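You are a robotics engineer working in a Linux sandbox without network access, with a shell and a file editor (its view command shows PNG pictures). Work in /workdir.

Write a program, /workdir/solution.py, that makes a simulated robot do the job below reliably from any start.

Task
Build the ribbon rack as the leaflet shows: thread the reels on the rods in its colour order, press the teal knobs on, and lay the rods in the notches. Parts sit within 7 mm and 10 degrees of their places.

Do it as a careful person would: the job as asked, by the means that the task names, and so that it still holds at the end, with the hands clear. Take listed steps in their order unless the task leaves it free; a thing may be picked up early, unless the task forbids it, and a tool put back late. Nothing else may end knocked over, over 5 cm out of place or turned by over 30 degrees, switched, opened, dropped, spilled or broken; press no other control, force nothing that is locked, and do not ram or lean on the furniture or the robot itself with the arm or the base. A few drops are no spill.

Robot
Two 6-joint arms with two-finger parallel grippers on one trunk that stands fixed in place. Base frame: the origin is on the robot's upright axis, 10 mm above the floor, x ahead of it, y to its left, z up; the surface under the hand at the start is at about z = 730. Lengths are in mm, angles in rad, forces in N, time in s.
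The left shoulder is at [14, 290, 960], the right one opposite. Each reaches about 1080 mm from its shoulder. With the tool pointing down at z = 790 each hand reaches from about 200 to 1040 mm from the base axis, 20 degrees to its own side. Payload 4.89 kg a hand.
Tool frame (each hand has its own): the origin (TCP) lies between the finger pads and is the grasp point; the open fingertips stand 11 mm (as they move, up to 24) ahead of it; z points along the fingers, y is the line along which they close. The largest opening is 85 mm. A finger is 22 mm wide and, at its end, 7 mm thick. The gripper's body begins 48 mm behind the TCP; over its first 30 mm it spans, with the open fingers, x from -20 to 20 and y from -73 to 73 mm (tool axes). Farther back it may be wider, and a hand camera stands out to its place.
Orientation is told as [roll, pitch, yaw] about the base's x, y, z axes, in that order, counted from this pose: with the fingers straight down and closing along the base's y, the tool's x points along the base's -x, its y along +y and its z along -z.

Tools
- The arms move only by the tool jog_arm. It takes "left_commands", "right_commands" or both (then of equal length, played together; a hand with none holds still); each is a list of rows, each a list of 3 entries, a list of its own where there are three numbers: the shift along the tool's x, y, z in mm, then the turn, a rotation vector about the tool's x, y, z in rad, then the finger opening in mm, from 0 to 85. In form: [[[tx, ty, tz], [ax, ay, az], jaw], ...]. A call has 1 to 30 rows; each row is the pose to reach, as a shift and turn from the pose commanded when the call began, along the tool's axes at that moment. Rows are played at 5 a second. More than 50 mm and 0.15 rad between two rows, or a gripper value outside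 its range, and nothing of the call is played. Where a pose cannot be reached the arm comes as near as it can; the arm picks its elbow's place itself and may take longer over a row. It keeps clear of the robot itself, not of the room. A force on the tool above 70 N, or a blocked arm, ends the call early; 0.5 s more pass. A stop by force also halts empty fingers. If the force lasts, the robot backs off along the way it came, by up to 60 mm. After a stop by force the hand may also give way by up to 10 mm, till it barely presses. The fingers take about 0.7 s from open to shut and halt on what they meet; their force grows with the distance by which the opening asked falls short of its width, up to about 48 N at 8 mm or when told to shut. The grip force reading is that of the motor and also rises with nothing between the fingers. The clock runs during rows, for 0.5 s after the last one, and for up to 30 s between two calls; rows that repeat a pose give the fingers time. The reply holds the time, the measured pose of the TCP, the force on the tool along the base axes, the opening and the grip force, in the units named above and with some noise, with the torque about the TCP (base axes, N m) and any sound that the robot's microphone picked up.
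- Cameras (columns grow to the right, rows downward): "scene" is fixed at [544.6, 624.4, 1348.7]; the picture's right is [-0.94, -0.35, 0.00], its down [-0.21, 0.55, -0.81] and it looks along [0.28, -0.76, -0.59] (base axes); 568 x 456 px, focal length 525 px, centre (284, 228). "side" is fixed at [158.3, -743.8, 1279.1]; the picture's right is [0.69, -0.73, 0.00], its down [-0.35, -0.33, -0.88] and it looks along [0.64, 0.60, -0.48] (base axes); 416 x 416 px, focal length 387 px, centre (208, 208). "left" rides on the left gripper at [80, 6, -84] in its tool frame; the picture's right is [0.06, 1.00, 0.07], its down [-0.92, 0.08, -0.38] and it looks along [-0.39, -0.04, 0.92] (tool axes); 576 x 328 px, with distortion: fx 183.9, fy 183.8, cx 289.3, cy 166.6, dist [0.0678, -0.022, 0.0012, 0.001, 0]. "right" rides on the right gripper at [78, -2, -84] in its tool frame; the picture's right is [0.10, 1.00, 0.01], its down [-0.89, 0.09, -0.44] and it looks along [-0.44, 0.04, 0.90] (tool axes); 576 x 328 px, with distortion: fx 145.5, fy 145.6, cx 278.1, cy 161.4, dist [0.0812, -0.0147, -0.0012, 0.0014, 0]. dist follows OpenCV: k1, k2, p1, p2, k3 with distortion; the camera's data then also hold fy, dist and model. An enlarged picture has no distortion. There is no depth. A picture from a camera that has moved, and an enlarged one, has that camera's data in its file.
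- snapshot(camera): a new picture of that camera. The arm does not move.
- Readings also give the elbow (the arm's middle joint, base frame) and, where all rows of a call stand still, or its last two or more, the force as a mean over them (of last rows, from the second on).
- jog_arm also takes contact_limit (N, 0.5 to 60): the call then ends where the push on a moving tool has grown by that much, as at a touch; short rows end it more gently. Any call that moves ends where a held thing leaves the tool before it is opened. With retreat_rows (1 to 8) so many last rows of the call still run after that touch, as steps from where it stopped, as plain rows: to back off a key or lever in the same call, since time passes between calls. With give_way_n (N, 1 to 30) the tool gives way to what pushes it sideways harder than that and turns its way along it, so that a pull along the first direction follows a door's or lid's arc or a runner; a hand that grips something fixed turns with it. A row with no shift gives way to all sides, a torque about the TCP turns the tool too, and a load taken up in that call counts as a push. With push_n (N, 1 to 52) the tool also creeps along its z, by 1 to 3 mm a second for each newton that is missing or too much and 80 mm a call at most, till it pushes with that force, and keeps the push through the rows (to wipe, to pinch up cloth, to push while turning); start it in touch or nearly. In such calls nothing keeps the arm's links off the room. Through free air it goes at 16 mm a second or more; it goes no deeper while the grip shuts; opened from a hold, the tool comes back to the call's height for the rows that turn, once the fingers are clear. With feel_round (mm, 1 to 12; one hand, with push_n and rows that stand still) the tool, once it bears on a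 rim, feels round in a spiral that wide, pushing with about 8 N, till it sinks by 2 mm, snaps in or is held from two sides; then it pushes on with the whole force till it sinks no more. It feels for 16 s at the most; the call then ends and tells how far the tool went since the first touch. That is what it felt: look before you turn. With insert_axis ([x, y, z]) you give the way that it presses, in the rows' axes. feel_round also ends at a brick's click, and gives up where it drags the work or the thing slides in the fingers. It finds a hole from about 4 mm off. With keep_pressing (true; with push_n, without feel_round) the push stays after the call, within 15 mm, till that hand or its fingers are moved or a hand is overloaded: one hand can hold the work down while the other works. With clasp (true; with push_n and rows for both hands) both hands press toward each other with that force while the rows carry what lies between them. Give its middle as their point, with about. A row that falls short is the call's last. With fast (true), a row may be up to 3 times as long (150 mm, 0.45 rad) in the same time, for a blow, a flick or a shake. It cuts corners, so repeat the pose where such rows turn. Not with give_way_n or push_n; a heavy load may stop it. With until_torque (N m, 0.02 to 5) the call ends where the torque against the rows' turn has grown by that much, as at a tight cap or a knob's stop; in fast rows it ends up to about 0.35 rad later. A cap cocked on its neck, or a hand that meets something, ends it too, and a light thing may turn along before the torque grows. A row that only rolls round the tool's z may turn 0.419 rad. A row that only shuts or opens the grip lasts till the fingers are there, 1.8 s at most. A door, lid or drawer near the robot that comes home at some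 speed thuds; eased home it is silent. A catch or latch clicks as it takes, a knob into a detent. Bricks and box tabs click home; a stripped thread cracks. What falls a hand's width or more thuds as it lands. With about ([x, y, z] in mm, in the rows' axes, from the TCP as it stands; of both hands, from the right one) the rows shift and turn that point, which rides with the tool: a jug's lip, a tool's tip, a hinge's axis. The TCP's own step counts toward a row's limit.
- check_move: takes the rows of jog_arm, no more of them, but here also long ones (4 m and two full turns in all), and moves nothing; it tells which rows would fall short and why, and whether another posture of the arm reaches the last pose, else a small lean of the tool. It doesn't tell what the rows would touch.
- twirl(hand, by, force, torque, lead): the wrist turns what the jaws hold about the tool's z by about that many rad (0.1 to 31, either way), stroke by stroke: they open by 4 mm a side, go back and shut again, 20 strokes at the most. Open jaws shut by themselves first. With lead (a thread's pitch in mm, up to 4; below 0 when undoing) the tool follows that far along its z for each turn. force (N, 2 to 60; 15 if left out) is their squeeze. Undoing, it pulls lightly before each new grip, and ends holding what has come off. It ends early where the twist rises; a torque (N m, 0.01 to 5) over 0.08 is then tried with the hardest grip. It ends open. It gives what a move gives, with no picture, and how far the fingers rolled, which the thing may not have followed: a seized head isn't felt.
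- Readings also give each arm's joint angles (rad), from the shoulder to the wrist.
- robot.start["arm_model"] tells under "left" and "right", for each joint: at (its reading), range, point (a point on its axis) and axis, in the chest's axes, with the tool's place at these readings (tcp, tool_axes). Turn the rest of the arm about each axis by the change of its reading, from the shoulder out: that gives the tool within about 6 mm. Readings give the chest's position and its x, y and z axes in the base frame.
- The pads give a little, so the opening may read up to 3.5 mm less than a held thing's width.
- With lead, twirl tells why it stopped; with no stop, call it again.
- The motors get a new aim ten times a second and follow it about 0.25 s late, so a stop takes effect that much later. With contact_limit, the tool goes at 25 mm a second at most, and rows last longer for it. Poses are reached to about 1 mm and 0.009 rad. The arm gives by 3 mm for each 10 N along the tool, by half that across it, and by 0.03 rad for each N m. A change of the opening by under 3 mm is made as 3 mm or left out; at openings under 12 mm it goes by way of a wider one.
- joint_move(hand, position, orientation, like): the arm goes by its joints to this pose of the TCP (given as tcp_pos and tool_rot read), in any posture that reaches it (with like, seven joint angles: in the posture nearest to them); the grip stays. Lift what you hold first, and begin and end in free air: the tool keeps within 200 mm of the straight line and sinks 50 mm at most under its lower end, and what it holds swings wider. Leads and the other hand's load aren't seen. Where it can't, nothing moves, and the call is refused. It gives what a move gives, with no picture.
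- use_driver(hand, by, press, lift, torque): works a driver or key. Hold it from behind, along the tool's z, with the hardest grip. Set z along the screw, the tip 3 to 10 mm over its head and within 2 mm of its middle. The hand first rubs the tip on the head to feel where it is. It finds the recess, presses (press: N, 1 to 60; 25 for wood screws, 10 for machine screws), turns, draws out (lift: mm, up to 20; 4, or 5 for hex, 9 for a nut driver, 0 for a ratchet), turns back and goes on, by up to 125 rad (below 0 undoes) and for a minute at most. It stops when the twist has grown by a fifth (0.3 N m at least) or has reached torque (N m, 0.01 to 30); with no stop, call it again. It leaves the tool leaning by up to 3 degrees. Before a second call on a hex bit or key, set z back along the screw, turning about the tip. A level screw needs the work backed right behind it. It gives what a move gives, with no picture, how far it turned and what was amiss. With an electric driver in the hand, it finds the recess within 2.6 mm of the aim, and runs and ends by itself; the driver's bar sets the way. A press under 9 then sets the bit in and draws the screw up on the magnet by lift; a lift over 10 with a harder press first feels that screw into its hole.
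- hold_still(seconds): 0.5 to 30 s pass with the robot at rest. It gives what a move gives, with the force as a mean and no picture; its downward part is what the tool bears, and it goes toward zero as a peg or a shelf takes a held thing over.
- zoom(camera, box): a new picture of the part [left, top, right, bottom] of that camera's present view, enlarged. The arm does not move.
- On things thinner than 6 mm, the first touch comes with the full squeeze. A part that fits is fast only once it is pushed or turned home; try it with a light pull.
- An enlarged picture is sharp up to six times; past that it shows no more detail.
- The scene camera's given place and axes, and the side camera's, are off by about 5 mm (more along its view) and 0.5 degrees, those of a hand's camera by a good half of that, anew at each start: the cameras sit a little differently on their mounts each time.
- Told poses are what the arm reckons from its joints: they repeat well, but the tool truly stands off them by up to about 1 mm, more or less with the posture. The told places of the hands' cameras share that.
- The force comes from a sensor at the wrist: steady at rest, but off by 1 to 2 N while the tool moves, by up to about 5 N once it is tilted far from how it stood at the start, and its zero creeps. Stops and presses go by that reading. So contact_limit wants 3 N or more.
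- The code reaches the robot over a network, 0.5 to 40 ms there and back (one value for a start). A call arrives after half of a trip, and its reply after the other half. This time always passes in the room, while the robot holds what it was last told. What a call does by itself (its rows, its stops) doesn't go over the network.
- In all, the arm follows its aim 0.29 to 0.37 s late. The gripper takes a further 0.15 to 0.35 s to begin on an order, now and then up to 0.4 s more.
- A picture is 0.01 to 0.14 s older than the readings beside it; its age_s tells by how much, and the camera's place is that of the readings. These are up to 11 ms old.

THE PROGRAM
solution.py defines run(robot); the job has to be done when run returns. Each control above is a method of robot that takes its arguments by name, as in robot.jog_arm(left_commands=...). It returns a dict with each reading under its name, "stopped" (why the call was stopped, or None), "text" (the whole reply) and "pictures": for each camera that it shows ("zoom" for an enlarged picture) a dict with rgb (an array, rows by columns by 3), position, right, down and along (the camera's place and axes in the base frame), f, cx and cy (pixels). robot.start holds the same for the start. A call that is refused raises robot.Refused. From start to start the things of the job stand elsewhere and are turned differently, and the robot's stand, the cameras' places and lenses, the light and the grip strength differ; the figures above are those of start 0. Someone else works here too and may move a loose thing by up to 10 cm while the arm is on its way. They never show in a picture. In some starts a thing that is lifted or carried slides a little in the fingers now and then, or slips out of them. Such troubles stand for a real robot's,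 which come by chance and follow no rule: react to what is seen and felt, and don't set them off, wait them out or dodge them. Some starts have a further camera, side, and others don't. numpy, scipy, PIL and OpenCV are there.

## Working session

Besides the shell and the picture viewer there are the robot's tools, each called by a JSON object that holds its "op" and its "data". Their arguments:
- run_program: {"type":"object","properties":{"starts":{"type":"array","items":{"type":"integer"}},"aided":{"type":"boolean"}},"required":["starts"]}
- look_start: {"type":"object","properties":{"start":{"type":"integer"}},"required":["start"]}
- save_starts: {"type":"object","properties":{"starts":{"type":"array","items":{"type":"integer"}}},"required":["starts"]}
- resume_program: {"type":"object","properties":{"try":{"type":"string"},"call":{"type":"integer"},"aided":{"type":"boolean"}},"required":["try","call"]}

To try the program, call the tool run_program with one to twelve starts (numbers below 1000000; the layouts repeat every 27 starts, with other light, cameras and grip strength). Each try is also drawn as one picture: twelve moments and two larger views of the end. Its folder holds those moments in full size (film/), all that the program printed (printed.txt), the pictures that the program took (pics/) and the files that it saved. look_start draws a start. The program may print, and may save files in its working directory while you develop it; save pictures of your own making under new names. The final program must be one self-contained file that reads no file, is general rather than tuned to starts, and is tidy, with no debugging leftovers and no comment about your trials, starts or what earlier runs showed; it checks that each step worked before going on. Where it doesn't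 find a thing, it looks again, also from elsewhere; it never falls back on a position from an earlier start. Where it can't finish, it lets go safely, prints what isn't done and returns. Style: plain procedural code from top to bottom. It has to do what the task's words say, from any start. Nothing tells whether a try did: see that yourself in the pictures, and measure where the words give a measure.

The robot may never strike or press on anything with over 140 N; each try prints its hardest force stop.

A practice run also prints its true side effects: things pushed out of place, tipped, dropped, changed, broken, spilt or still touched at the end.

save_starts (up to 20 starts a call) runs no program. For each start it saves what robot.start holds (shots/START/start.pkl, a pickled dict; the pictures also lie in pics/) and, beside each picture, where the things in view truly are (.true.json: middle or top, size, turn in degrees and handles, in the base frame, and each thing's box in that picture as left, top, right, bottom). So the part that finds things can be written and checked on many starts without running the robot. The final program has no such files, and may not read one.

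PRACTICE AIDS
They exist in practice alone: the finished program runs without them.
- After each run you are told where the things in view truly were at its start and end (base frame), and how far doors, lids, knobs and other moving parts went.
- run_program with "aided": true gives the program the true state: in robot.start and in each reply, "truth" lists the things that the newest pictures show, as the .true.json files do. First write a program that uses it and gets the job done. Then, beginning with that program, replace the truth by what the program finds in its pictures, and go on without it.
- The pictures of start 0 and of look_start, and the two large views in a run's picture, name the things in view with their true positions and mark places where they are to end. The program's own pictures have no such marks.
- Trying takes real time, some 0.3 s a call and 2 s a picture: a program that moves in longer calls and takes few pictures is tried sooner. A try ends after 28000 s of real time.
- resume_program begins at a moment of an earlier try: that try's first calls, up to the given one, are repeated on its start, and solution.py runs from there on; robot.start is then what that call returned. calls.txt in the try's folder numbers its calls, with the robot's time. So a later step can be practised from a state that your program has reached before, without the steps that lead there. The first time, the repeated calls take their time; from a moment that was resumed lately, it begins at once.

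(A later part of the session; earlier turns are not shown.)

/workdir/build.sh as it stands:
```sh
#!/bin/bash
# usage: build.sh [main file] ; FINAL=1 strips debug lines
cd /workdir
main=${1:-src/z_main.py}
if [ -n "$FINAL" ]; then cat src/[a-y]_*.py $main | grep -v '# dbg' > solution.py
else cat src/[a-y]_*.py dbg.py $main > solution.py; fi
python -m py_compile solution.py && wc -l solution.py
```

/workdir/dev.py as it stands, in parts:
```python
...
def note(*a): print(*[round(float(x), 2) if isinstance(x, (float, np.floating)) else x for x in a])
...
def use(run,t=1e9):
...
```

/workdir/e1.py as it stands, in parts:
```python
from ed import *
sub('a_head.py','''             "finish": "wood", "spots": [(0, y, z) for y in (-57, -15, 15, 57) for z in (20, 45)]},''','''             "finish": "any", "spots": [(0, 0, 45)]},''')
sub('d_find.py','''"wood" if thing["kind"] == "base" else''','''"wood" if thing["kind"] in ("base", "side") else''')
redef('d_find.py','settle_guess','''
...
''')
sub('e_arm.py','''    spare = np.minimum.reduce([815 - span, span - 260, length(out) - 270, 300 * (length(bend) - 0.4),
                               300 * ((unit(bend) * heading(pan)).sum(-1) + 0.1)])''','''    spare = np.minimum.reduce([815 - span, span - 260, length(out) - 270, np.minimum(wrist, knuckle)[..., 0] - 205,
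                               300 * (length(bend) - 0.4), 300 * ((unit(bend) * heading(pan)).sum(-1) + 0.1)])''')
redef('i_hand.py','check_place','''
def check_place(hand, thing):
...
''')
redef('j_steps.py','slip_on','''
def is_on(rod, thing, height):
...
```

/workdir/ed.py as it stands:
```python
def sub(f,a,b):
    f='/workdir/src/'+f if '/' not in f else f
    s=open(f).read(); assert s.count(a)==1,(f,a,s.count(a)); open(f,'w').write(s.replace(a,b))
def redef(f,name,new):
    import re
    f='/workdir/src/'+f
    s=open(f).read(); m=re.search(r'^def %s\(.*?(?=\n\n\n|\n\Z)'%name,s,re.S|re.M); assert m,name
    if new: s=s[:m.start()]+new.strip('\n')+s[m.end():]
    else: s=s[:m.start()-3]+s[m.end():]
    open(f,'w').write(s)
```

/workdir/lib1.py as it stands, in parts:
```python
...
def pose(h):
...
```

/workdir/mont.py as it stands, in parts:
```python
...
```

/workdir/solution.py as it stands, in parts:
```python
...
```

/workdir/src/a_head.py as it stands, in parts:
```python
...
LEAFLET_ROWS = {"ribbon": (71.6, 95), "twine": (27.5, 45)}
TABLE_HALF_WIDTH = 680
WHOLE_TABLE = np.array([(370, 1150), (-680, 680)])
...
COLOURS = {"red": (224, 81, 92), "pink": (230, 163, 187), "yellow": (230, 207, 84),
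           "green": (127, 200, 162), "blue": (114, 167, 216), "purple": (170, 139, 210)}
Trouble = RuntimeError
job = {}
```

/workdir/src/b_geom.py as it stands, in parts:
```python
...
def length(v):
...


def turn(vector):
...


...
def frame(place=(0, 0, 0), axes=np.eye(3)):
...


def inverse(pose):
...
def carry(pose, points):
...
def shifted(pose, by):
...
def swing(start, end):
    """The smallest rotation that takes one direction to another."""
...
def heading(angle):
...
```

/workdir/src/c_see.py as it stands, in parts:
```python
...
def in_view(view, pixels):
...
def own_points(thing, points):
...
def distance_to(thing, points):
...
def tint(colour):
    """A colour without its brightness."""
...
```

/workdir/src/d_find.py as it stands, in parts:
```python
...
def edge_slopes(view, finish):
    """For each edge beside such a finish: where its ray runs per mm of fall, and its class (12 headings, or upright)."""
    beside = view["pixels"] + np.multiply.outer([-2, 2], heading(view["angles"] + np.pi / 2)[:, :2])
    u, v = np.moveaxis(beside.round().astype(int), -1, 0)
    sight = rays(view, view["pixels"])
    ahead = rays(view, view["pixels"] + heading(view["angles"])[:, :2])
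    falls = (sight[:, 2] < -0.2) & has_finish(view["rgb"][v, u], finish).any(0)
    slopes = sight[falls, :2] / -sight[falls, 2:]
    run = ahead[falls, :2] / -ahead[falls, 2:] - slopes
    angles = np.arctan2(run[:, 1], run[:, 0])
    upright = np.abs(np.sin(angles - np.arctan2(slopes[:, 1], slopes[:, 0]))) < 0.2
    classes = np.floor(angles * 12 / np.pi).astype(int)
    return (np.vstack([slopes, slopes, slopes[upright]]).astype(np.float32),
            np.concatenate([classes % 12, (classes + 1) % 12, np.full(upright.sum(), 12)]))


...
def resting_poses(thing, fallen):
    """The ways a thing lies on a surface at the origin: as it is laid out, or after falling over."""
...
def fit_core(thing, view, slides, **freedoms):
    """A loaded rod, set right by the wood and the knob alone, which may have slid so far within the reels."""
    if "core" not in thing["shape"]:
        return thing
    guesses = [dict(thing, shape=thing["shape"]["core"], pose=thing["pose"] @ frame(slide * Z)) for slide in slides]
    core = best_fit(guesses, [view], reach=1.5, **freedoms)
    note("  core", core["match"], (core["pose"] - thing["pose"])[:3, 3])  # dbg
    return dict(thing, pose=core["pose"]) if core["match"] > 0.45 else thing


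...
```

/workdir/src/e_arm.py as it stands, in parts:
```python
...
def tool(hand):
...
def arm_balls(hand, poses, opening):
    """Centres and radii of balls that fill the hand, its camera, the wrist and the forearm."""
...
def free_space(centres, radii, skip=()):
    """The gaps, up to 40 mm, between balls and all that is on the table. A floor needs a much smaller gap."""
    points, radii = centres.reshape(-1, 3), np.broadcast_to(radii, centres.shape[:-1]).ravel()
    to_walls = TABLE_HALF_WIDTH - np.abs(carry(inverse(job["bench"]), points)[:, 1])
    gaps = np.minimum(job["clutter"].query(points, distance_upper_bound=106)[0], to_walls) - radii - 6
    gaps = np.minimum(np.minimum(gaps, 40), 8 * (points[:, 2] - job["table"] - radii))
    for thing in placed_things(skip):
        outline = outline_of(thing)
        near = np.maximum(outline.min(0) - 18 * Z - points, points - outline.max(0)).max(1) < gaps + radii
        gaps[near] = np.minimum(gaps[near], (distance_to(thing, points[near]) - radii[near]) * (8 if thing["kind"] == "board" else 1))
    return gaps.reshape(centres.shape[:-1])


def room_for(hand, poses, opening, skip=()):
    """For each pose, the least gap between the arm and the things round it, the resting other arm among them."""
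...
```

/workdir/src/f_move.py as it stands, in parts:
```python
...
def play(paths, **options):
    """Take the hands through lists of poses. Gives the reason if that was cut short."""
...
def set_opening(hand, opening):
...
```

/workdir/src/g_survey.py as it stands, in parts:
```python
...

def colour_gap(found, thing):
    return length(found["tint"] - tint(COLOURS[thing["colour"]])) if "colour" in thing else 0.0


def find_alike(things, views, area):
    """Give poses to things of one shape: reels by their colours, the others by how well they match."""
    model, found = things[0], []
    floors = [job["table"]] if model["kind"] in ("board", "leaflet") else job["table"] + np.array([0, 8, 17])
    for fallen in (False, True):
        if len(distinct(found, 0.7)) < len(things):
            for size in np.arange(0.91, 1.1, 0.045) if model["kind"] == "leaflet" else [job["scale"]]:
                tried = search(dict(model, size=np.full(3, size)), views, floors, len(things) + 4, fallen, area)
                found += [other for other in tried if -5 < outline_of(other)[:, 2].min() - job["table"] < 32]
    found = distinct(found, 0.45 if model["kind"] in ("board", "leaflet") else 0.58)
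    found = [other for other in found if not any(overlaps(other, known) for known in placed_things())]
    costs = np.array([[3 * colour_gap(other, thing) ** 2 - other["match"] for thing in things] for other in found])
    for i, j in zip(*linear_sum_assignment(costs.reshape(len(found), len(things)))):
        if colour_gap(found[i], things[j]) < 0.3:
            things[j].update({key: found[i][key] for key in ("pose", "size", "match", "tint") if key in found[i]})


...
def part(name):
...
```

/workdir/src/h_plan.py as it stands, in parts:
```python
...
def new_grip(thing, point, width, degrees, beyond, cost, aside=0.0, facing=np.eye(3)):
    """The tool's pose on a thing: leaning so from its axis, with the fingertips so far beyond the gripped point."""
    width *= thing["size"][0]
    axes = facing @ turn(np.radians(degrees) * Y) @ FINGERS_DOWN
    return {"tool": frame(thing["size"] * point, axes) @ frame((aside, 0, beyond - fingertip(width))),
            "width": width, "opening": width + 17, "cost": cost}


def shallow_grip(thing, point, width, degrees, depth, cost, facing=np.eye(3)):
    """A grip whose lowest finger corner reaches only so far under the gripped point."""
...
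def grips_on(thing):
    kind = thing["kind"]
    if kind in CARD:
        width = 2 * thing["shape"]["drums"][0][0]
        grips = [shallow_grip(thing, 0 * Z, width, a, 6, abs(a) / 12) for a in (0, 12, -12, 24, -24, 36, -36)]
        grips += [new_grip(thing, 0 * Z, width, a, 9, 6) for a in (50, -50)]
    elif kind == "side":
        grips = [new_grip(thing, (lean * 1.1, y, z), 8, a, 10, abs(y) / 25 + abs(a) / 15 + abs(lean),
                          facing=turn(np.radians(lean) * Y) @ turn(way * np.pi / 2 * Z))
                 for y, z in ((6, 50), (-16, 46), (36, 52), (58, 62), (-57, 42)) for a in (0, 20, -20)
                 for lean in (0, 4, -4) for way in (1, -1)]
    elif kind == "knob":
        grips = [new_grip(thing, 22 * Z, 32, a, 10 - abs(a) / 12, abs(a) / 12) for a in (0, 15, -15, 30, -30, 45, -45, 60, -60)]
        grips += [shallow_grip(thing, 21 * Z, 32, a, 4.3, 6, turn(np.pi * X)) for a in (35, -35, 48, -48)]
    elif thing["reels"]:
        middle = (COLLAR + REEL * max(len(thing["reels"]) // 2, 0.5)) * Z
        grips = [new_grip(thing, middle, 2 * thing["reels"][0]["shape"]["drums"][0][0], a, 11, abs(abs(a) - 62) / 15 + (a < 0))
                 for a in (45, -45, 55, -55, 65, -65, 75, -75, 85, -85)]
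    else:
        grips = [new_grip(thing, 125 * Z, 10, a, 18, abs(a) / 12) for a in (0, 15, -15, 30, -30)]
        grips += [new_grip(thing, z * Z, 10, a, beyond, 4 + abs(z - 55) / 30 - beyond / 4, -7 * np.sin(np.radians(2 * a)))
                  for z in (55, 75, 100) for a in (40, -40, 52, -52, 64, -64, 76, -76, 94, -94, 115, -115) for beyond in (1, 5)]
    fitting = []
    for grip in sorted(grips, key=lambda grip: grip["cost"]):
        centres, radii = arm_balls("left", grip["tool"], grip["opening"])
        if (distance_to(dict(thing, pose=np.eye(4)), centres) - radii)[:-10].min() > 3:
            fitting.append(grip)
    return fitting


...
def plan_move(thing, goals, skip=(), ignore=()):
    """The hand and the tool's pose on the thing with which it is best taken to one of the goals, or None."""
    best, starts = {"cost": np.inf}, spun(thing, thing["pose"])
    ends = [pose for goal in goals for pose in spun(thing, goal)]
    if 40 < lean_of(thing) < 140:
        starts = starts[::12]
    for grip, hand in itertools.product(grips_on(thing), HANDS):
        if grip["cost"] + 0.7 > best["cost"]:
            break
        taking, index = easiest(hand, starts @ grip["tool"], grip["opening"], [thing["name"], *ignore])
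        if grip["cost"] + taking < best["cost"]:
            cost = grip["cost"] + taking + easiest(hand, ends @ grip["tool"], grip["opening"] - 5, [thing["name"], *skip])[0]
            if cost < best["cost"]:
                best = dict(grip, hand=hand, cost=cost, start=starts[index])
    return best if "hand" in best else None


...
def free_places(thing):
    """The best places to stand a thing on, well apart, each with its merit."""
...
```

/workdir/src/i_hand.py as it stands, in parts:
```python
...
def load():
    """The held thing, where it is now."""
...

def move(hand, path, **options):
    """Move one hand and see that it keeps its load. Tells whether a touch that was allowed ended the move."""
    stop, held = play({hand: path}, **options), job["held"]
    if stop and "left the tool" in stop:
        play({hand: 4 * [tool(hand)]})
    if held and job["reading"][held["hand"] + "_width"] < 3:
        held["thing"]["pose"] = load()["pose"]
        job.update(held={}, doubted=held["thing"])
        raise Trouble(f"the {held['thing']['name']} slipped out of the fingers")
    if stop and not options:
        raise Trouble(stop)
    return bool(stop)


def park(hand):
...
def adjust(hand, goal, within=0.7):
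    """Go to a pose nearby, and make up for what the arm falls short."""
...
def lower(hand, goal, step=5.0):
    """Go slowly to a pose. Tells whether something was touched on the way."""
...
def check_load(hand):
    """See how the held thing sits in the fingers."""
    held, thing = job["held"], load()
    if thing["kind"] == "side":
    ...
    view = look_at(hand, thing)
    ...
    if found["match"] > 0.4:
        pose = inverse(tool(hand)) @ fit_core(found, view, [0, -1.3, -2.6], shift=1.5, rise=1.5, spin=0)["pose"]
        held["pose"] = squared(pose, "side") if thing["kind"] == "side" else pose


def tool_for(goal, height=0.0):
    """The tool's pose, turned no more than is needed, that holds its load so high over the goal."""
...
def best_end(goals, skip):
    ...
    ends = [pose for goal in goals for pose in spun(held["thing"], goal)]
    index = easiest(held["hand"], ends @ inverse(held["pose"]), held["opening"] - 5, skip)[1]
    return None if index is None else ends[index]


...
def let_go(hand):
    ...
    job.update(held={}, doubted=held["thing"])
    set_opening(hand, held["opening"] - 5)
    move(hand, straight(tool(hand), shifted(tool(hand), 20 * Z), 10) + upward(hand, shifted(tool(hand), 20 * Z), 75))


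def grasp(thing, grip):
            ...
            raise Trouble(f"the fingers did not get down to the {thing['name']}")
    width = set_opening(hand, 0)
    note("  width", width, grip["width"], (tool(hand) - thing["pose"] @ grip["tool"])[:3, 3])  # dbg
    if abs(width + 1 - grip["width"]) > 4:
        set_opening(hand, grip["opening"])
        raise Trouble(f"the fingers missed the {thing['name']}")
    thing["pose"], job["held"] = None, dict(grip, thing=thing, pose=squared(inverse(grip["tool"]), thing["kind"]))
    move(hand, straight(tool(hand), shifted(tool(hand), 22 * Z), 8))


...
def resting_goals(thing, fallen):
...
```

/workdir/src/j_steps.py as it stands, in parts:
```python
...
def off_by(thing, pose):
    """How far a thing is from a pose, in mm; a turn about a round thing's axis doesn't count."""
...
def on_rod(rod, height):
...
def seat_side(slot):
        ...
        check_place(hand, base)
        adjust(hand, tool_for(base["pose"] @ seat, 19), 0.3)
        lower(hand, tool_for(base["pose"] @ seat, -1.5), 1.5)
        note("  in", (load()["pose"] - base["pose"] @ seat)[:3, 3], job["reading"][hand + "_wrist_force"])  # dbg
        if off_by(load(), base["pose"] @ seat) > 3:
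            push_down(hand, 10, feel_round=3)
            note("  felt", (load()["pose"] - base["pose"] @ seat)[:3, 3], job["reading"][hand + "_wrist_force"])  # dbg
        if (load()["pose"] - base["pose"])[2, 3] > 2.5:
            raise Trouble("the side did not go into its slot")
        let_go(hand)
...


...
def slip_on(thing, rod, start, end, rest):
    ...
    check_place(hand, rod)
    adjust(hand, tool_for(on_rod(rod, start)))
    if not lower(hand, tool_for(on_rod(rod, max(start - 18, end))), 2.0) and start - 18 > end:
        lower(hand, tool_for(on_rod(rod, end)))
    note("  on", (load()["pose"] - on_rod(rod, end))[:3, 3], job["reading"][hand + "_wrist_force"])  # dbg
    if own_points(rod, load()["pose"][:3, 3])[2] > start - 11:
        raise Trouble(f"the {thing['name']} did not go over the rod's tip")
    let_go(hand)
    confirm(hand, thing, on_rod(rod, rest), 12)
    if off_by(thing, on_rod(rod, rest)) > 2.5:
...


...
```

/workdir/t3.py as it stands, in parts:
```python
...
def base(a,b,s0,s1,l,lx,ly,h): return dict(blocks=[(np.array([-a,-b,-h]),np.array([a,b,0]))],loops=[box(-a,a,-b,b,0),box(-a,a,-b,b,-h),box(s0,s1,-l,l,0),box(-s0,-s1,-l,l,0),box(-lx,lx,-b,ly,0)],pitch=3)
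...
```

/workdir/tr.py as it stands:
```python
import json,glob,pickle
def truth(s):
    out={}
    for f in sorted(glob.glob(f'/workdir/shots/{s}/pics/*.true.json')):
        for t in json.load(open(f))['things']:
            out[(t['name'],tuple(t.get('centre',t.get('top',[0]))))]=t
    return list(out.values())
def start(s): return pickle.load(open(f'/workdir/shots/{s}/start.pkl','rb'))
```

View /workdir/v/a.png

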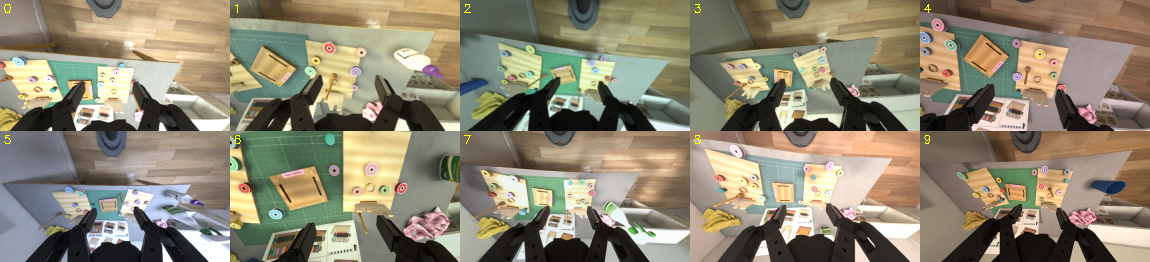

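```bash
cd /workdir && cat > e2.py <<'E'
from ed import *
sub('a_head.py','TABLE_HALF_WIDTH = 680','WALL_DISTANCE = 680')
sub('e_arm.py','''    to_walls = TABLE_HALF_WIDTH - np.abs(carry(inverse(job["bench"]), points)[:, 1])
    gaps = np.minimum(job["clutter"].query(points, distance_upper_bound=106)[0], to_walls) - radii - 6''','''    to_wall = np.maximum(WALL_DISTANCE + carry(inverse(job["bench"]), points)[:, 1], ROBOT_HALF_WIDTH + points[:, 1])
    gaps = np.minimum(job["clutter"].query(points, distance_upper_bound=106)[0], to_wall) - radii - 6''')
sub('a_head.py','WALL_DISTANCE = 680','WALL_DISTANCE, ROBOT_HALF_WIDTH = 680, 560')
sub('e_arm.py','between balls and all that is on the table. A floor needs a much smaller gap.','between balls and the wall or what is on the table. A floor needs a much smaller gap.')
sub('d_find.py','''    falls = (sight[:, 2] < -0.2) & has_finish''','''    falls = (sight[:, 2] < -0.2) & in_view(view, view["pixels"]) & has_finish''')
sub('g_survey.py','len(things) + 4, fallen, area)','len(things) + 5 + 5 * fallen, fallen, area)')
redef('g_survey.py','colour_gap','''
def colour_gap(found, thing):
    """How far a find is from the colour of a reel, which may look pale in a strong light."""
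    if "colour" not in thing:
        return 0.0
    return min(length(found["tint"] - (1 - pale) * tint(COLOURS[thing["colour"]])) + pale / 4 for pale in (0, 0.2, 0.4, 0.6))
''')
redef('i_hand.py','move','''
def move(hand, path, **options):
    """Move one hand and see that it keeps its load. Tells whether a touch that was allowed ended the move."""
    stop, held = play({hand: path}, **options), job["held"]
    if stop and "left the tool" in stop:
        play({hand: 4 * [tool(hand)]})
    if held and (job["reading"][held["hand"] + "_width"] < 3 or job["reading"][held["hand"] + "_grasp_force"] < 4):
        held["thing"]["pose"] = load()["pose"]
        job.update(held={}, doubted=held["thing"])
        raise Trouble(f"the {held['thing']['name']} slipped out of the fingers")
    if stop and not options:
        raise Trouble(stop)
    return bool(stop)
''')
sub('i_hand.py','''    width = set_opening(hand, 0)
    note("  width", width, grip["width"], (tool(hand) - thing["pose"] @ grip["tool"])[:3, 3])  # dbg
    if abs(width + 1 - grip["width"]) > 4:''','''    width = set_opening(hand, grip["width"] - 4 if grip["width"] > 16 else 0)
    note("  width", width, grip["width"], job["reading"][hand + "_grasp_force"], (tool(hand) - thing["pose"] @ grip["tool"])[:3, 3])  # dbg
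    if abs(width + 1 - grip["width"]) > 4 or job["reading"][hand + "_grasp_force"] < 6:''')
sub('d_find.py','core["match"] > 0.45','core["match"] > 0.35')
sub('j_steps.py','''    adjust(hand, tool_for(on_rod(rod, start)))
    if not lower(hand, tool_for(on_rod(rod, max(start - 18, end))), 2.0) and start - 18 > end:
        lower(hand, tool_for(on_rod(rod, end)))
    note("  on", (load()["pose"] - on_rod(rod, end))[:3, 3], job["reading"][hand + "_wrist_force"])  # dbg
    if own_points(rod, load()["pose"][:3, 3])[2] > start - 11:
        raise Trouble(f"the {thing['name']} did not go over the rod's tip")
    let_go(hand)
''','''    for aside in [0 * Z, *1.4 * heading(np.arange(6) * np.pi / 3)]:
        adjust(hand, shifted(tool_for(on_rod(rod, start)), aside), 0.5)
        lower(hand, shifted(tool_for(on_rod(rod, max(start - 18, end))), aside), 2.0)
        note("  on", (load()["pose"] - on_rod(rod, max(start - 18, end)))[:3, 3], job["reading"][hand + "_wrist_force"])  # dbg
        if own_points(rod, load()["pose"][:3, 3])[2] < start - 11.5:
            break
    else:
        raise Trouble(f"the {thing['name']} did not go over the rod's tip")
    if start - 18 > end:
        lower(hand, shifted(tool_for(on_rod(rod, end)), aside))
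    let_go(hand)
''')
sub('j_steps.py','''        adjust(hand, tool_for(base["pose"] @ seat, 19), 0.3)''','''        adjust(hand, tool_for(base["pose"] @ seat, 23), 0.3)''')
sub('j_steps.py','''        if off_by(load(), base["pose"] @ seat) > 3:
            push_down''','''        if (load()["pose"] - base["pose"])[2, 3] > 10:
            push_down''')
sub('j_steps.py','''[2, 3] > 2.5:
            raise Trouble("the side''','''[2, 3] > 10:
            raise Trouble("the side''')
E
python e2.py && ./build.sh
```

```text
1673 solution.py
```

```bash
cd /workdir && cat > e3.py <<'E'
from ed import *
sub('h_plan.py','''"width": width, "opening": width + 17, "cost": cost}''','''"width": width, "opening": width + 17, "release": width + 12, "cost": cost}''')
sub('h_plan.py','''                 for lean in (0, 4, -4) for way in (1, -1)]
''','''                 for lean in (0, 4, -4) for way in (1, -1)]
        on_prongs = [shallow_grip(thing, (0, y, z), 26, a, 2.7, 9, turn(face * np.pi / 2 * Y) @ turn(way * np.pi * Z))
                     for y, z in ((-57, 45), (57, 80)) for a in (45, -45, 33, -33) for face in (1, -1) for way in (0, 1)]
        grips += [dict(grip, opening=grip["width"] + 7, release=grip["width"] + 7) for grip in on_prongs]
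''')
sub('h_plan.py','grip["opening"] - 5, [thing','grip["release"], [thing')
sub('i_hand.py','held["opening"] - 5, skip','held["release"], skip')
sub('i_hand.py','set_opening(hand, held["opening"] - 5)','set_opening(hand, held["release"])')
redef('i_hand.py','squared','''
def squared(pose):
    """A pose in the tool's frame, as the pads make it if they lie flat on a side's faces."""
    across = pose[:3, 0]
    if abs(across[1]) < 0.9:
        return pose
    return frame(pose[:3, 3] * [1, 0, 1], swing(across, np.sign(across[1]) * Y) @ pose[:3, :3])
''')
sub('i_hand.py','''        pose = inverse(tool(hand)) @ fit_core(found, view, [0, -1.3, -2.6], shift=1.5, rise=1.5, spin=0)["pose"]
        held["pose"] = squared(pose, "side") if thing["kind"] == "side" else pose
''','''        found = fit_core(found, view, [0, -1.3, -2.6], shift=1.5, rise=1.5, spin=0)
        held["pose"] = squared(inverse(tool(hand)) @ found["pose"])
''')
sub('i_hand.py','squared(inverse(grip["tool"]), thing["kind"])','squared(inverse(grip["tool"]))')
E
python e3.py; cat >> dbg.py <<'E'
DROPS = []
_way_to = way_to
def way_to(hand, goal):
    path = _way_to(hand, goal); held = job["held"]
    if held.get("hand") == hand:
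        tag = held["thing"]["kind"] + ("L" if held["thing"].get("reels") else "")
        seen = job.setdefault("lifted", []); seen.append(tag)
        if tag in DROPS and seen.count(tag) == 1 + int(job["table"] * 1000 + len(tag)) % 2:
            move(hand, path[:8]); jaw = job["opening"][hand]; note("TEST DROP", held["thing"]["name"], load()["pose"][:3, 3])
            job["opening"][hand] = held["width"] + 10; play({hand: path[7:11]}); set_opening(hand, jaw)
            return [tool(hand)] * 31
    return path
E
cat > t27.py <<'E'
from dev import *
use('013_start19',100); b=part('base'); s=part('first side'); print(len(grips_on(s)),sum(g['cost']==9 for g in grips_on(s)))
rng=np.random.default_rng(0)
for k in range(8):
    p=free_places(s)[0][0]; s['pose']=frame(p,turn(rng.uniform(0,6.3)*Z))@resting_poses(s,True)[k%2]
    out=[]
    for goals in ([b['pose']@frame(b['size']*SLOTS[0])],resting_goals(s,False)):
        g=plan_move(s,goals); out.append(g and (g['hand'],round(float(g['cost']),1)))
    print(p,out)
E
python t27.py
```

```text
38 0
[696.   112.   735.57] [None, None]
[696.   112.   735.57] [None, None]
[696.   112.   735.57] [None, None]
[696.   112.   735.57] [None, None]
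[696.   112.   735.57] [None, None]
[696.   112.   735.57] [None, None]
[696.   112.   735.57] [None, None]
[696.   112.   735.57] [None, None]
```

```bash
cd /workdir && cat > t28.py <<'E'
from dev import *
use('013_start19',100); thing=part('first side')
for sc in (.93,1.0):
  thing['size']=np.full(3,sc)
  for y,z in ((-57,45),(-57,48),(57,80),(57,83)):
    out=[]
    for a in (-45,-33,-55):
        g=shallow_grip(thing,(0,y,z),26,a,2.7,9,turn(np.pi/2*Y)); c,r=arm_balls('left',g['tool'],g['width']+7); d=(distance_to(dict(thing,pose=np.eye(4)),c)-r)[:-10]; out.append((round(float(d.min()),1),float(r[d.argmin()]),round(float((c[:-10,0]-r[:-10]).min()),1)))
    print(sc,y,z,out)
E
python t28.py
```

```text
0.93 -57 45 [(0.7, 7.7, -1.2), (1.2, 7.7, -1.2), (0.1, 7.7, -18.9)]
0.93 -57 48 [(1.0, 7.7, -1.2), (1.2, 7.7, -1.2), (1.2, 7.7, -18.9)]
0.93 57 80 [(0.7, 7.7, -1.2), (1.2, 7.7, -1.2), (0.1, 7.7, -18.9)]
0.93 57 83 [(1.0, 7.7, -1.2), (1.2, 7.7, -1.2), (1.2, 7.7, -18.9)]
1.0 -57 45 [(1.1, 7.7, -1.1), (1.6, 7.7, -1.1), (0.5, 7.7, -18.9)]
1.0 -57 48 [(1.3, 7.7, -1.1), (1.6, 7.7, -1.1), (1.4, 7.7, -18.9)]
1.0 57 80 [(1.1, 7.7, -1.1), (1.6, 7.7, -1.1), (0.5, 7.7, -18.9)]
1.0 57 83 [(1.3, 7.7, -1.1), (1.6, 7.7, -1.1), (1.4, 7.7, -18.9)]
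```

```bash
cd /workdir && cat > e3.py <<'E'
from ed import *
sub('h_plan.py','"release": width + 12, "cost": cost}','"release": width + 12, "gap": 3, "cost": cost}')
sub('h_plan.py','release=grip["width"] + 7)','release=grip["width"] + 7, gap=0)')
sub('h_plan.py','((-57, 45), (57, 80))','((-57, 47), (57, 82))')
sub('h_plan.py','[:-10].min() > 3:','[:-10].min() > grip["gap"]:')
E
python e3.py; python t27.py
```

```text
70 32
[696.   112.   735.57] [None, None]
[696.   112.   735.57] [None, None]
[696.   112.   735.57] [None, None]
[696.   112.   735.57] [None, None]
[696.   112.   735.57] [None, None]
[696.   112.   735.57] [None, None]
[696.   112.   735.57] [None, None]
[696.   112.   735.57] [None, None]
```

```bash
cd /workdir && cat > t28.py <<'E'
from dev import *
use('013_start19',100); b=part('base'); s=part('first side'); print(b['pose'][:3,3],job['table'])
job['things']=[t for t in job['things'] if t['kind'] not in ('ribbon','twine','knob','rod')]
rng=np.random.default_rng(0)
for k in range(10):
    p=np.array([560,-30,job['table']]) if k<6 else np.array([620,250,job['table']+7.8]); s['pose']=frame(p,turn(rng.uniform(0,6.3)*Z))@resting_poses(s,True)[k%2]@frame((0,0,-40))
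    out=[]
    for goals in ([b['pose']@frame(b['size']*SLOTS[0])],resting_goals(s,False),resting_goals(s,True)):
        g=plan_move(s,goals); out.append(g and (g['hand'],round(float(g['cost']),1)))
    print(s['pose'][:3,2],out,max(room_for('left',s['pose']@g['tool'],g['opening'],[s['name']]) for g in grips_on(s)).round(1))
E
python t28.py
```

```text
[722.45 -32.44 753.16] 735.5728099313891
[-0.64 -0.77  0.  ] [('right', 10.0), ('left', 10.0), ('left', 9.6)] 22.1
[ 0.13 -0.99  0.  ] [('right', 10.1), ('left', 10.0), None] 22.1
[0.97 0.26 0.  ] [('right', 10.0), ('left', 9.9), ('left', 9.6)] 22.1
[-0.99 -0.1   0.  ] [('right', 10.0), ('left', 9.9), None] 22.1
[ 0.4  -0.92  0.  ] [('right', 10.1), ('left', 10.0), ('left', 9.6)] 22.1
[-0.86  0.51  0.  ] [('right', 10.1), ('left', 9.8), None] 22.1
[-0.78 -0.63  0.  ] [('right', 10.8), ('left', 10.5), ('left', 10.1)] 15.5
[0.12 0.99 0.  ] [('left', 10.7), ('left', 10.5), None] 15.5
[-0.96 -0.28  0.  ] [('right', 10.9), ('left', 10.5), ('left', 10.0)] 15.5
[-0.92  0.38  0.  ] [('left', 10.9), ('left', 10.5), None] 15.5
```

```bash
cd /workdir && ./build.sh
```

```text
1690 solution.py
```

{"op": "run_program", "data": {"starts": [6,8,15,16,22,24,25,26], "aided": true}}

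```text
start 6: the program ran to its end; ended at 844 s after 628 calls; force stops 0; side effects: none; picture: runs/019_start6/film.png
truly, at the start (base frame, mm): ribbon rack base middle [768.0, -36.0, 753.0], turned -85.0 degrees; rack side middle [902.0, 188.0, 803.0], turned 75.0 degrees; reel rod middle [665.0, 74.0, 817.0], turned -96.0 degrees; pink twine reel middle [747.0, 327.0, 761.0], turned -27.0 degrees; yellow twine reel middle [871.0, -435.0, 761.0], turned -6.0 degrees; green twine reel middle [887.0, 79.0, 761.0], turned -66.0 degrees; blue twine reel middle [745.0, -336.0, 761.0], turned -3.0 degrees; purple twine reel middle [638.0, 206.0, 761.0], turned 143.0 degrees; red twine reel middle [949.0, -352.0, 758.0], turned 59.0 degrees; rack side middle [893.0, -327.0, 803.0], turned 94.0 degrees; reel rod middle [846.0, -506.0, 817.0], turned 2.0 degrees; blue ribbon reel middle [607.0, -323.0, 759.0], turned 101.0 degrees; red ribbon reel middle [832.0, -269.0, 761.0], turned -68.0 degrees; yellow ribbon reel middle [843.0, 259.0, 761.0], turned 44.0 degrees; purple ribbon reel middle [736.0, 238.0, 761.0], turned -13.0 degrees; pink ribbon reel middle [758.0, 142.0, 761.0], turned -173.0 degrees
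truly, at the end (base frame, mm): ribbon rack base middle [769.0, -36.0, 753.0], turned -85.0 degrees; rack side middle [763.0, 27.0, 799.0], turned 6.0 degrees; reel rod middle [803.0, -23.0, 834.0], turned 6.0 degrees; pink twine reel middle [730.0, 6.0, 799.0], turned 5.0 degrees; yellow twine reel middle [732.0, -12.0, 799.0], turned -174.0 degrees; green twine reel middle [734.0, -32.0, 799.0], turned -174.0 degrees; blue twine reel middle [736.0, -50.0, 799.0], turned -174.0 degrees; purple twine reel middle [737.0, -67.0, 799.0], turned 6.0 degrees; red twine reel middle [739.0, -84.0, 799.0], turned -174.0 degrees; rack side middle [775.0, -99.0, 799.0], turned 6.0 degrees; reel rod middle [734.0, -30.0, 800.0], turned -174.0 degrees; blue ribbon reel middle [800.0, 13.0, 833.0], turned -174.0 degrees; red ribbon reel middle [801.0, -4.0, 833.0], turned 6.0 degrees; yellow ribbon reel middle [803.0, -25.0, 833.0], turned 6.0 degrees; purple ribbon reel middle [805.0, -42.0, 833.0], turned 6.0 degrees; pink ribbon reel middle [807.0, -60.0, 833.0], turned 6.0 degrees
Trouble: the green ribbon reel is not where it was expected
Trouble: the blue twine reel is not where it was expected
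Trouble: the purple twine reel is not where it was expected
The ribbon rack is built.

start 8: the program ran to its end; ended at 768 s after 531 calls; force stops 0; side effects: none; picture: runs/019_start8/film.png
truly, at the start (base frame, mm): ribbon rack base middle [712.0, 107.0, 739.0], turned -91.0 degrees; rack side middle [795.0, 394.0, 790.0], turned 88.0 degrees; reel rod middle [658.0, 392.0, 811.0], turned -22.0 degrees; pink twine reel middle [770.0, -65.0, 747.0], turned -35.0 degrees; yellow twine reel middle [615.0, -16.0, 739.0], turned -2.0 degrees; green twine reel middle [756.0, 332.0, 747.0], turned 43.0 degrees; blue twine reel middle [530.0, 481.0, 747.0], turned 4.0 degrees; purple twine reel middle [541.0, 263.0, 739.0], turned -27.0 degrees; red twine reel middle [700.0, -13.0, 743.0], turned -67.0 degrees; rack side middle [832.0, -113.0, 790.0], turned 108.0 degrees; reel rod middle [875.0, -188.0, 811.0], turned 34.0 degrees; blue ribbon reel middle [700.0, -150.0, 747.0], turned 159.0 degrees; red ribbon reel middle [637.0, 320.0, 747.0], turned -125.0 degrees; yellow ribbon reel middle [761.0, -252.0, 747.0], turned 50.0 degrees; purple ribbon reel middle [524.0, 334.0, 747.0], turned 48.0 degrees; pink ribbon reel middle [674.0, 469.0, 747.0], turned -178.0 degrees
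truly, at the end (base frame, mm): ribbon rack base middle [712.0, 107.0, 739.0], turned -92.0 degrees; rack side middle [714.0, 171.0, 785.0], turned -2.0 degrees; reel rod middle [746.0, 114.0, 821.0], turned -2.0 degrees; pink twine reel middle [679.0, 154.0, 786.0], turned 178.0 degrees; yellow twine reel middle [678.0, 134.0, 786.0], turned 178.0 degrees; green twine reel middle [677.0, 116.0, 786.0], turned 178.0 degrees; blue twine reel middle [677.0, 99.0, 786.0], turned 178.0 degrees; purple twine reel middle [676.0, 81.0, 786.0], turned 178.0 degrees; red twine reel middle [676.0, 63.0, 786.0], turned 178.0 degrees; rack side middle [710.0, 43.0, 785.0], turned -1.0 degrees; reel rod middle [678.0, 118.0, 787.0], turned -2.0 degrees; blue ribbon reel middle [748.0, 151.0, 820.0], turned -2.0 degrees; red ribbon reel middle [747.0, 134.0, 820.0], turned -2.0 degrees; yellow ribbon reel middle [746.0, 113.0, 820.0], turned 178.0 degrees; purple ribbon reel middle [745.0, 95.0, 820.0], turned 178.0 degrees; pink ribbon reel middle [745.0, 77.0, 820.0], turned 178.0 degrees
Trouble: the first side slipped out of the fingers
Trouble: the yellow ribbon reel slipped out of the fingers
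The ribbon rack is built.

start 15: the program ran to its end; ended at 854 s after 781 calls; force stops 0; side effects: rr twine pink on the floor; rr twine yellow on the floor; rr twine green on the floor; rr twine purple on the floor; rr rod1 on the floor; rr knob1 on the floor; picture: runs/019_start15/film.png
truly, at the start (base frame, mm): ribbon rack base middle [759.0, -74.0, 749.0], turned -174.0 degrees; rack side middle [809.0, 218.0, 800.0], turned 92.0 degrees; reel rod middle [636.0, 439.0, 750.0], turned -168.0 degrees; pink twine reel middle [803.0, 91.0, 755.0], turned 66.0 degrees; yellow twine reel middle [630.0, -260.0, 757.0], turned -89.0 degrees; green twine reel middle [565.0, 324.0, 757.0], turned -92.0 degrees; blue twine reel middle [831.0, -196.0, 757.0], turned -68.0 degrees; purple twine reel middle [850.0, 252.0, 757.0], turned -119.0 degrees; red twine reel middle [770.0, -264.0, 757.0], turned -67.0 degrees; rack side middle [855.0, -312.0, 800.0], turned -82.0 degrees; reel rod middle [674.0, -403.0, 821.0], turned -31.0 degrees; blue ribbon reel middle [710.0, 332.0, 757.0], turned -90.0 degrees; red ribbon reel middle [613.0, -389.0, 757.0], turned 107.0 degrees; yellow ribbon reel middle [784.0, -460.0, 754.0], turned 90.0 degrees; purple ribbon reel middle [541.0, 204.0, 757.0], turned -162.0 degrees; pink ribbon reel middle [591.0, -198.0, 749.0], turned 127.0 degrees
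truly, at the end (base frame, mm): ribbon rack base middle [760.0, -73.0, 749.0], turned -174.0 degrees; rack side middle [697.0, -80.0, 795.0], turned -84.0 degrees; reel rod middle [775.0, -107.0, 831.0], turned -84.0 degrees; pink twine reel middle [-1656.0, 2753.0, 20.0], turned -177.0 degrees; yellow twine reel middle [-1416.0, -771.0, 19.0], turned -177.0 degrees; green twine reel middle [-880.0, 2326.0, 20.0], turned 28.0 degrees; blue twine reel middle [731.0, -74.0, 777.0], turned 59.0 degrees; purple twine reel middle [-457.0, -816.0, 19.0], turned -170.0 degrees; red twine reel middle [677.0, -22.0, 777.0], turned 93.0 degrees; rack side middle [824.0, -66.0, 795.0], turned -84.0 degrees; reel rod middle [329.0, 2903.0, 11.0], turned -81.0 degrees; blue ribbon reel middle [812.0, -103.0, 830.0], turned -84.0 degrees; red ribbon reel middle [795.0, -105.0, 830.0], turned 96.0 degrees; yellow ribbon reel middle [777.0, -107.0, 830.0], turned 96.0 degrees; purple ribbon reel middle [760.0, -109.0, 830.0], turned 96.0 degrees; pink ribbon reel middle [742.0, -111.0, 830.0], turned 96.0 degrees
Trouble: the twine rod is not where it was expected
Trouble: the twine rod is nowhere to be seen
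Trouble: the twine rod is nowhere to be seen
Trouble: the twine rod is nowhere to be seen
Trouble: the twine rod is nowhere to be seen
Not done: lay the twine rod into its notches

start 16: the program ran to its end; ended at 710 s after 494 calls; force stops 0; side effects: none; picture: runs/019_start16/film.png
truly, at the start (base frame, mm): ribbon rack base middle [622.0, -6.0, 748.0], turned 83.0 degrees; rack side middle [734.0, 236.0, 797.0], turned 78.0 degrees; reel rod middle [669.0, 289.0, 818.0], turned 102.0 degrees; pink twine reel middle [499.0, 229.0, 755.0], turned 38.0 degrees; yellow twine reel middle [679.0, -304.0, 755.0], turned 49.0 degrees; green twine reel middle [660.0, 177.0, 755.0], turned 67.0 degrees; blue twine reel middle [764.0, -149.0, 748.0], turned 164.0 degrees; purple twine reel middle [748.0, 135.0, 755.0], turned 30.0 degrees; red twine reel middle [538.0, -260.0, 755.0], turned 120.0 degrees; rack side middle [732.0, -284.0, 797.0], turned 78.0 degrees; reel rod middle [781.0, -234.0, 818.0], turned 75.0 degrees; blue ribbon reel middle [476.0, -343.0, 755.0], turned 68.0 degrees; red ribbon reel middle [573.0, 170.0, 755.0], turned 153.0 degrees; yellow ribbon reel middle [489.0, 356.0, 755.0], turned -85.0 degrees; purple ribbon reel middle [543.0, -329.0, 755.0], turned -121.0 degrees; pink ribbon reel middle [619.0, 331.0, 755.0], turned -74.0 degrees
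truly, at the end (base frame, mm): ribbon rack base middle [623.0, -6.0, 748.0], turned 83.0 degrees; rack side middle [630.0, 56.0, 793.0], turned 172.0 degrees; reel rod middle [655.0, -20.0, 794.0], turned -7.0 degrees; pink twine reel middle [650.0, -56.0, 793.0], turned -7.0 degrees; yellow twine reel middle [652.0, -39.0, 793.0], turned -7.0 degrees; green twine reel middle [655.0, -19.0, 793.0], turned -7.0 degrees; blue twine reel middle [657.0, -2.0, 793.0], turned -7.0 degrees; purple twine reel middle [659.0, 16.0, 793.0], turned -7.0 degrees; red twine reel middle [662.0, 32.0, 793.0], turned -7.0 degrees; rack side middle [614.0, -68.0, 793.0], turned 172.0 degrees; reel rod middle [588.0, -10.0, 828.0], turned -7.0 degrees; blue ribbon reel middle [583.0, -46.0, 827.0], turned -7.0 degrees; red ribbon reel middle [585.0, -29.0, 827.0], turned -7.0 degrees; yellow ribbon reel middle [588.0, -9.0, 827.0], turned 173.0 degrees; purple ribbon reel middle [590.0, 9.0, 827.0], turned 173.0 degrees; pink ribbon reel middle [592.0, 26.0, 827.0], turned 173.0 degrees
Trouble: the red ribbon reel is not where it was expected
The ribbon rack is built.

start 22: the program ran to its end; ended at 447 s after 335 calls; force stops 0; side effects: none; picture: runs/019_start22/film.png
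truly, at the start (base frame, mm): ribbon rack base middle [778.0, -38.0, 750.0], turned -11.0 degrees; rack side middle [824.0, 267.0, 799.0], turned 112.0 degrees; reel rod middle [742.0, 355.0, 820.0], turned -62.0 degrees; pink twine reel middle [546.0, 269.0, 758.0], turned 104.0 degrees; yellow twine reel middle [779.0, -185.0, 750.0], turned 162.0 degrees; green twine reel middle [699.0, 222.0, 758.0], turned -100.0 degrees; blue twine reel middle [768.0, -292.0, 758.0], turned -167.0 degrees; purple twine reel middle [584.0, 83.0, 750.0], turned -40.0 degrees; red twine reel middle [810.0, -424.0, 758.0], turned 67.0 degrees; rack side middle [883.0, -311.0, 799.0], turned 98.0 degrees; reel rod middle [832.0, -377.0, 820.0], turned -70.0 degrees; blue ribbon reel middle [622.0, 271.0, 758.0], turned 94.0 degrees; red ribbon reel middle [705.0, 281.0, 758.0], turned -21.0 degrees; yellow ribbon reel middle [657.0, -208.0, 755.0], turned 75.0 degrees; purple ribbon reel middle [659.0, -310.0, 758.0], turned -168.0 degrees; pink ribbon reel middle [657.0, -397.0, 758.0], turned -122.0 degrees
truly, at the end (base frame, mm): ribbon rack base middle [777.0, -38.0, 750.0], turned -11.0 degrees; rack side middle [716.0, -27.0, 795.0], turned 79.0 degrees; reel rod middle [616.0, 168.0, 820.0], turned -76.0 degrees; pink twine reel middle [546.0, 269.0, 758.0], turned 104.0 degrees; yellow twine reel middle [779.0, -185.0, 750.0], turned 162.0 degrees; green twine reel middle [699.0, 222.0, 758.0], turned -100.0 degrees; blue twine reel middle [768.0, -292.0, 758.0], turned -167.0 degrees; purple twine reel middle [584.0, 83.0, 750.0], turned -40.0 degrees; red twine reel middle [810.0, -424.0, 758.0], turned 67.0 degrees; rack side middle [839.0, -50.0, 795.0],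 turned 79.0 degrees; reel rod middle [600.0, -15.0, 813.0], turned -41.0 degrees; blue ribbon reel middle [615.0, 168.0, 784.0], turned 81.0 degrees; red ribbon reel middle [615.0, 167.0, 801.0], turned -92.0 degrees; yellow ribbon reel middle [615.0, 168.0, 819.0], turned 93.0 degrees; purple ribbon reel middle [659.0, -309.0, 758.0], turned -167.0 degrees; pink ribbon reel middle [657.0, -397.0, 758.0], turned -122.0 degrees
Trouble: the fingers missed the purple ribbon reel
Trouble: the fingers missed the purple ribbon reel
Trouble: the fingers missed the purple ribbon reel
Trouble: the fingers missed the purple ribbon reel
Trouble: the fingers missed the purple ribbon reel
Not done: thread ribbon reel 4; thread ribbon reel 5; thread ribbon reel 6; thread twine reel 1; thread twine reel 2; thread twine reel 3; thread twine reel 4; thread twine reel 5; thread twine reel 6; press a knob onto the ribbon rod; press a knob onto the twine rod; lay the ribbon rod into its notches; lay the twine rod into its notches

start 24: the program ran to its end; ended at 701 s after 498 calls; force stops 0; side effects: none; picture: runs/019_start24/film.png
truly, at the start (base frame, mm): ribbon rack base middle [653.0, -89.0, 757.0], turned -81.0 degrees; rack side middle [747.0, 181.0, 806.0], turned 85.0 degrees; reel rod middle [775.0, 132.0, 827.0], turned 142.0 degrees; pink twine reel middle [678.0, 129.0, 764.0], turned 42.0 degrees; yellow twine reel middle [483.0, -490.0, 760.0], turned 76.0 degrees; green twine reel middle [684.0, 245.0, 764.0], turned 98.0 degrees; blue twine reel middle [485.0, -251.0, 764.0], turned 42.0 degrees; purple twine reel middle [589.0, 45.0, 757.0], turned -58.0 degrees; red twine reel middle [628.0, -272.0, 764.0], turned -94.0 degrees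; rack side middle [724.0, -407.0, 806.0], turned 77.0 degrees; reel rod middle [580.0, -354.0, 827.0], turned -162.0 degrees; blue ribbon reel middle [749.0, -218.0, 757.0], turned -142.0 degrees; red ribbon reel middle [683.0, 317.0, 761.0], turned 126.0 degrees; yellow ribbon reel middle [776.0, -391.0, 763.0], turned 87.0 degrees; purple ribbon reel middle [457.0, 187.0, 761.0], turned 151.0 degrees; pink ribbon reel middle [596.0, 185.0, 764.0], turned 90.0 degrees
truly, at the end (base frame, mm): ribbon rack base middle [653.0, -89.0, 757.0], turned -81.0 degrees; rack side middle [644.0, -27.0, 801.0], turned 9.0 degrees; reel rod middle [686.0, -75.0, 836.0], turned -171.0 degrees; pink twine reel middle [613.0, -50.0, 802.0], turned -171.0 degrees; yellow twine reel middle [616.0, -67.0, 802.0], turned -166.0 degrees; green twine reel middle [619.0, -87.0, 802.0], turned -171.0 degrees; blue twine reel middle [621.0, -104.0, 802.0], turned -171.0 degrees; purple twine reel middle [624.0, -121.0, 802.0], turned 9.0 degrees; red twine reel middle [627.0, -138.0, 802.0], turned 9.0 degrees; rack side middle [663.0, -150.0, 801.0], turned 9.0 degrees; reel rod middle [618.0, -86.0, 803.0], turned 9.0 degrees; blue ribbon reel middle [681.0, -40.0, 835.0], turned 9.0 degrees; red ribbon reel middle [683.0, -57.0, 835.0], turned -171.0 degrees; yellow ribbon reel middle [686.0, -77.0, 835.0], turned -171.0 degrees; purple ribbon reel middle [689.0, -94.0, 835.0], turned -171.0 degrees; pink ribbon reel middle [692.0, -111.0, 835.0], turned -171.0 degrees
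Trouble: the purple twine reel slipped out of the fingers
The ribbon rack is built.

start 25: the program ran to its end; ended at 982 s after 837 calls; force stops 0; side effects: none; picture: runs/019_start25/film.png
truly, at the start (base frame, mm): ribbon rack base middle [775.0, -66.0, 741.0], turned 173.0 degrees; rack side middle [894.0, 246.0, 793.0], turned 92.0 degrees; reel rod middle [922.0, 140.0, 815.0], turned -22.0 degrees; pink twine reel middle [752.0, 161.0, 749.0], turned -156.0 degrees; yellow twine reel middle [593.0, -362.0, 749.0], turned -127.0 degrees; green twine reel middle [674.0, -372.0, 749.0], turned -129.0 degrees; blue twine reel middle [799.0, 283.0, 749.0], turned -134.0 degrees; purple twine reel middle [655.0, 326.0, 749.0], turned 92.0 degrees; red twine reel middle [745.0, -421.0, 749.0], turned -171.0 degrees; rack side middle [877.0, -341.0, 793.0], turned 78.0 degrees; reel rod middle [826.0, -396.0, 815.0], turned -86.0 degrees; blue ribbon reel middle [927.0, -275.0, 749.0], turned -167.0 degrees; red ribbon reel middle [720.0, 348.0, 749.0], turned 30.0 degrees; yellow ribbon reel middle [840.0, 333.0, 749.0], turned -113.0 degrees; purple ribbon reel middle [745.0, -304.0, 749.0], turned -142.0 degrees; pink ribbon reel middle [622.0, -221.0, 749.0], turned -100.0 degrees
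truly, at the end (base frame, mm): ribbon rack base middle [789.0, -65.0, 741.0], turned 172.0 degrees; rack side middle [725.0, -56.0, 788.0], turned -98.0 degrees; reel rod middle [804.0, -31.0, 790.0], turned 82.0 degrees; pink twine reel middle [841.0, -37.0, 789.0], turned 82.0 degrees; yellow twine reel middle [823.0, -34.0, 789.0], turned -98.0 degrees; green twine reel middle [802.0, -31.0, 789.0], turned -98.0 degrees; blue twine reel middle [784.0, -29.0, 789.0], turned -98.0 degrees; purple twine reel middle [766.0, -26.0, 789.0], turned 82.0 degrees; red twine reel middle [748.0, -24.0, 789.0], turned -98.0 degrees; rack side middle [854.0, -74.0, 788.0], turned -98.0 degrees; reel rod middle [794.0, -102.0, 825.0], turned -98.0 degrees; blue ribbon reel middle [832.0, -108.0, 824.0], turned -98.0 degrees; red ribbon reel middle [814.0, -105.0, 824.0], turned -98.0 degrees; yellow ribbon reel middle [796.0, -103.0, 824.0], turned -98.0 degrees; purple ribbon reel middle [775.0, -100.0, 824.0], turned -98.0 degrees; pink ribbon reel middle [757.0, -97.0, 824.0], turned -98.0 degrees
Trouble: the base is not in sight
Trouble: the base is not in sight
Trouble: the side did not go into its slot
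Trouble: the second side is not where it was expected
Trouble: the pink ribbon reel slipped out of the fingers
The ribbon rack is built.

start 26: the program ran to its end; ended at 761 s after 509 calls; force stops 0; side effects: none; picture: runs/019_start26/film.png
truly, at the start (base frame, mm): ribbon rack base middle [670.0, -143.0, 741.0], turned -5.0 degrees; rack side middle [757.0, 124.0, 792.0], turned 85.0 degrees; reel rod middle [790.0, 213.0, 813.0], turned 134.0 degrees; pink twine reel middle [757.0, -18.0, 741.0], turned -35.0 degrees; yellow twine reel middle [606.0, -330.0, 749.0], turned -50.0 degrees; green twine reel middle [531.0, 258.0, 749.0], turned -170.0 degrees; blue twine reel middle [551.0, -306.0, 749.0], turned -83.0 degrees; purple twine reel middle [497.0, 34.0, 749.0], turned -151.0 degrees; red twine reel middle [558.0, -499.0, 749.0], turned 145.0 degrees; rack side middle [714.0, -441.0, 792.0], turned 75.0 degrees; reel rod middle [673.0, -446.0, 813.0], turned 85.0 degrees; blue ribbon reel middle [673.0, 215.0, 749.0], turned -107.0 degrees; red ribbon reel middle [636.0, 97.0, 749.0], turned -9.0 degrees; yellow ribbon reel middle [571.0, -381.0, 749.0], turned 154.0 degrees; purple ribbon reel middle [491.0, 180.0, 749.0], turned -2.0 degrees; pink ribbon reel middle [425.0, -333.0, 741.0], turned -2.0 degrees
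truly, at the end (base frame, mm): ribbon rack base middle [670.0, -143.0, 741.0], turned -5.0 degrees; rack side middle [607.0, -138.0, 787.0], turned 85.0 degrees; reel rod middle [663.0, -107.0, 823.0], turned -95.0 degrees; pink twine reel middle [621.0, -174.0, 788.0], turned -95.0 degrees; yellow twine reel middle [639.0, -175.0, 788.0], turned 85.0 degrees; green twine reel middle [660.0, -177.0, 788.0], turned -95.0 degrees; blue twine reel middle [678.0, -178.0, 788.0], turned 85.0 degrees; purple twine reel middle [695.0, -180.0, 788.0], turned -95.0 degrees; red twine reel middle [713.0, -181.0, 788.0], turned 85.0 degrees; rack side middle [734.0, -148.0, 787.0], turned 85.0 degrees; reel rod middle [658.0, -177.0, 789.0], turned -95.0 degrees; blue ribbon reel middle [626.0, -104.0, 822.0], turned -97.0 degrees; red ribbon reel middle [644.0, -106.0, 822.0], turned 85.0 degrees; yellow ribbon reel middle [665.0, -107.0, 822.0], turned -95.0 degrees; purple ribbon reel middle [683.0, -108.0, 822.0], turned 85.0 degrees; pink ribbon reel middle [700.0, -110.0, 822.0], turned -95.0 degrees
Trouble: the blue ribbon reel is not where it was expected
The ribbon rack is built.
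```

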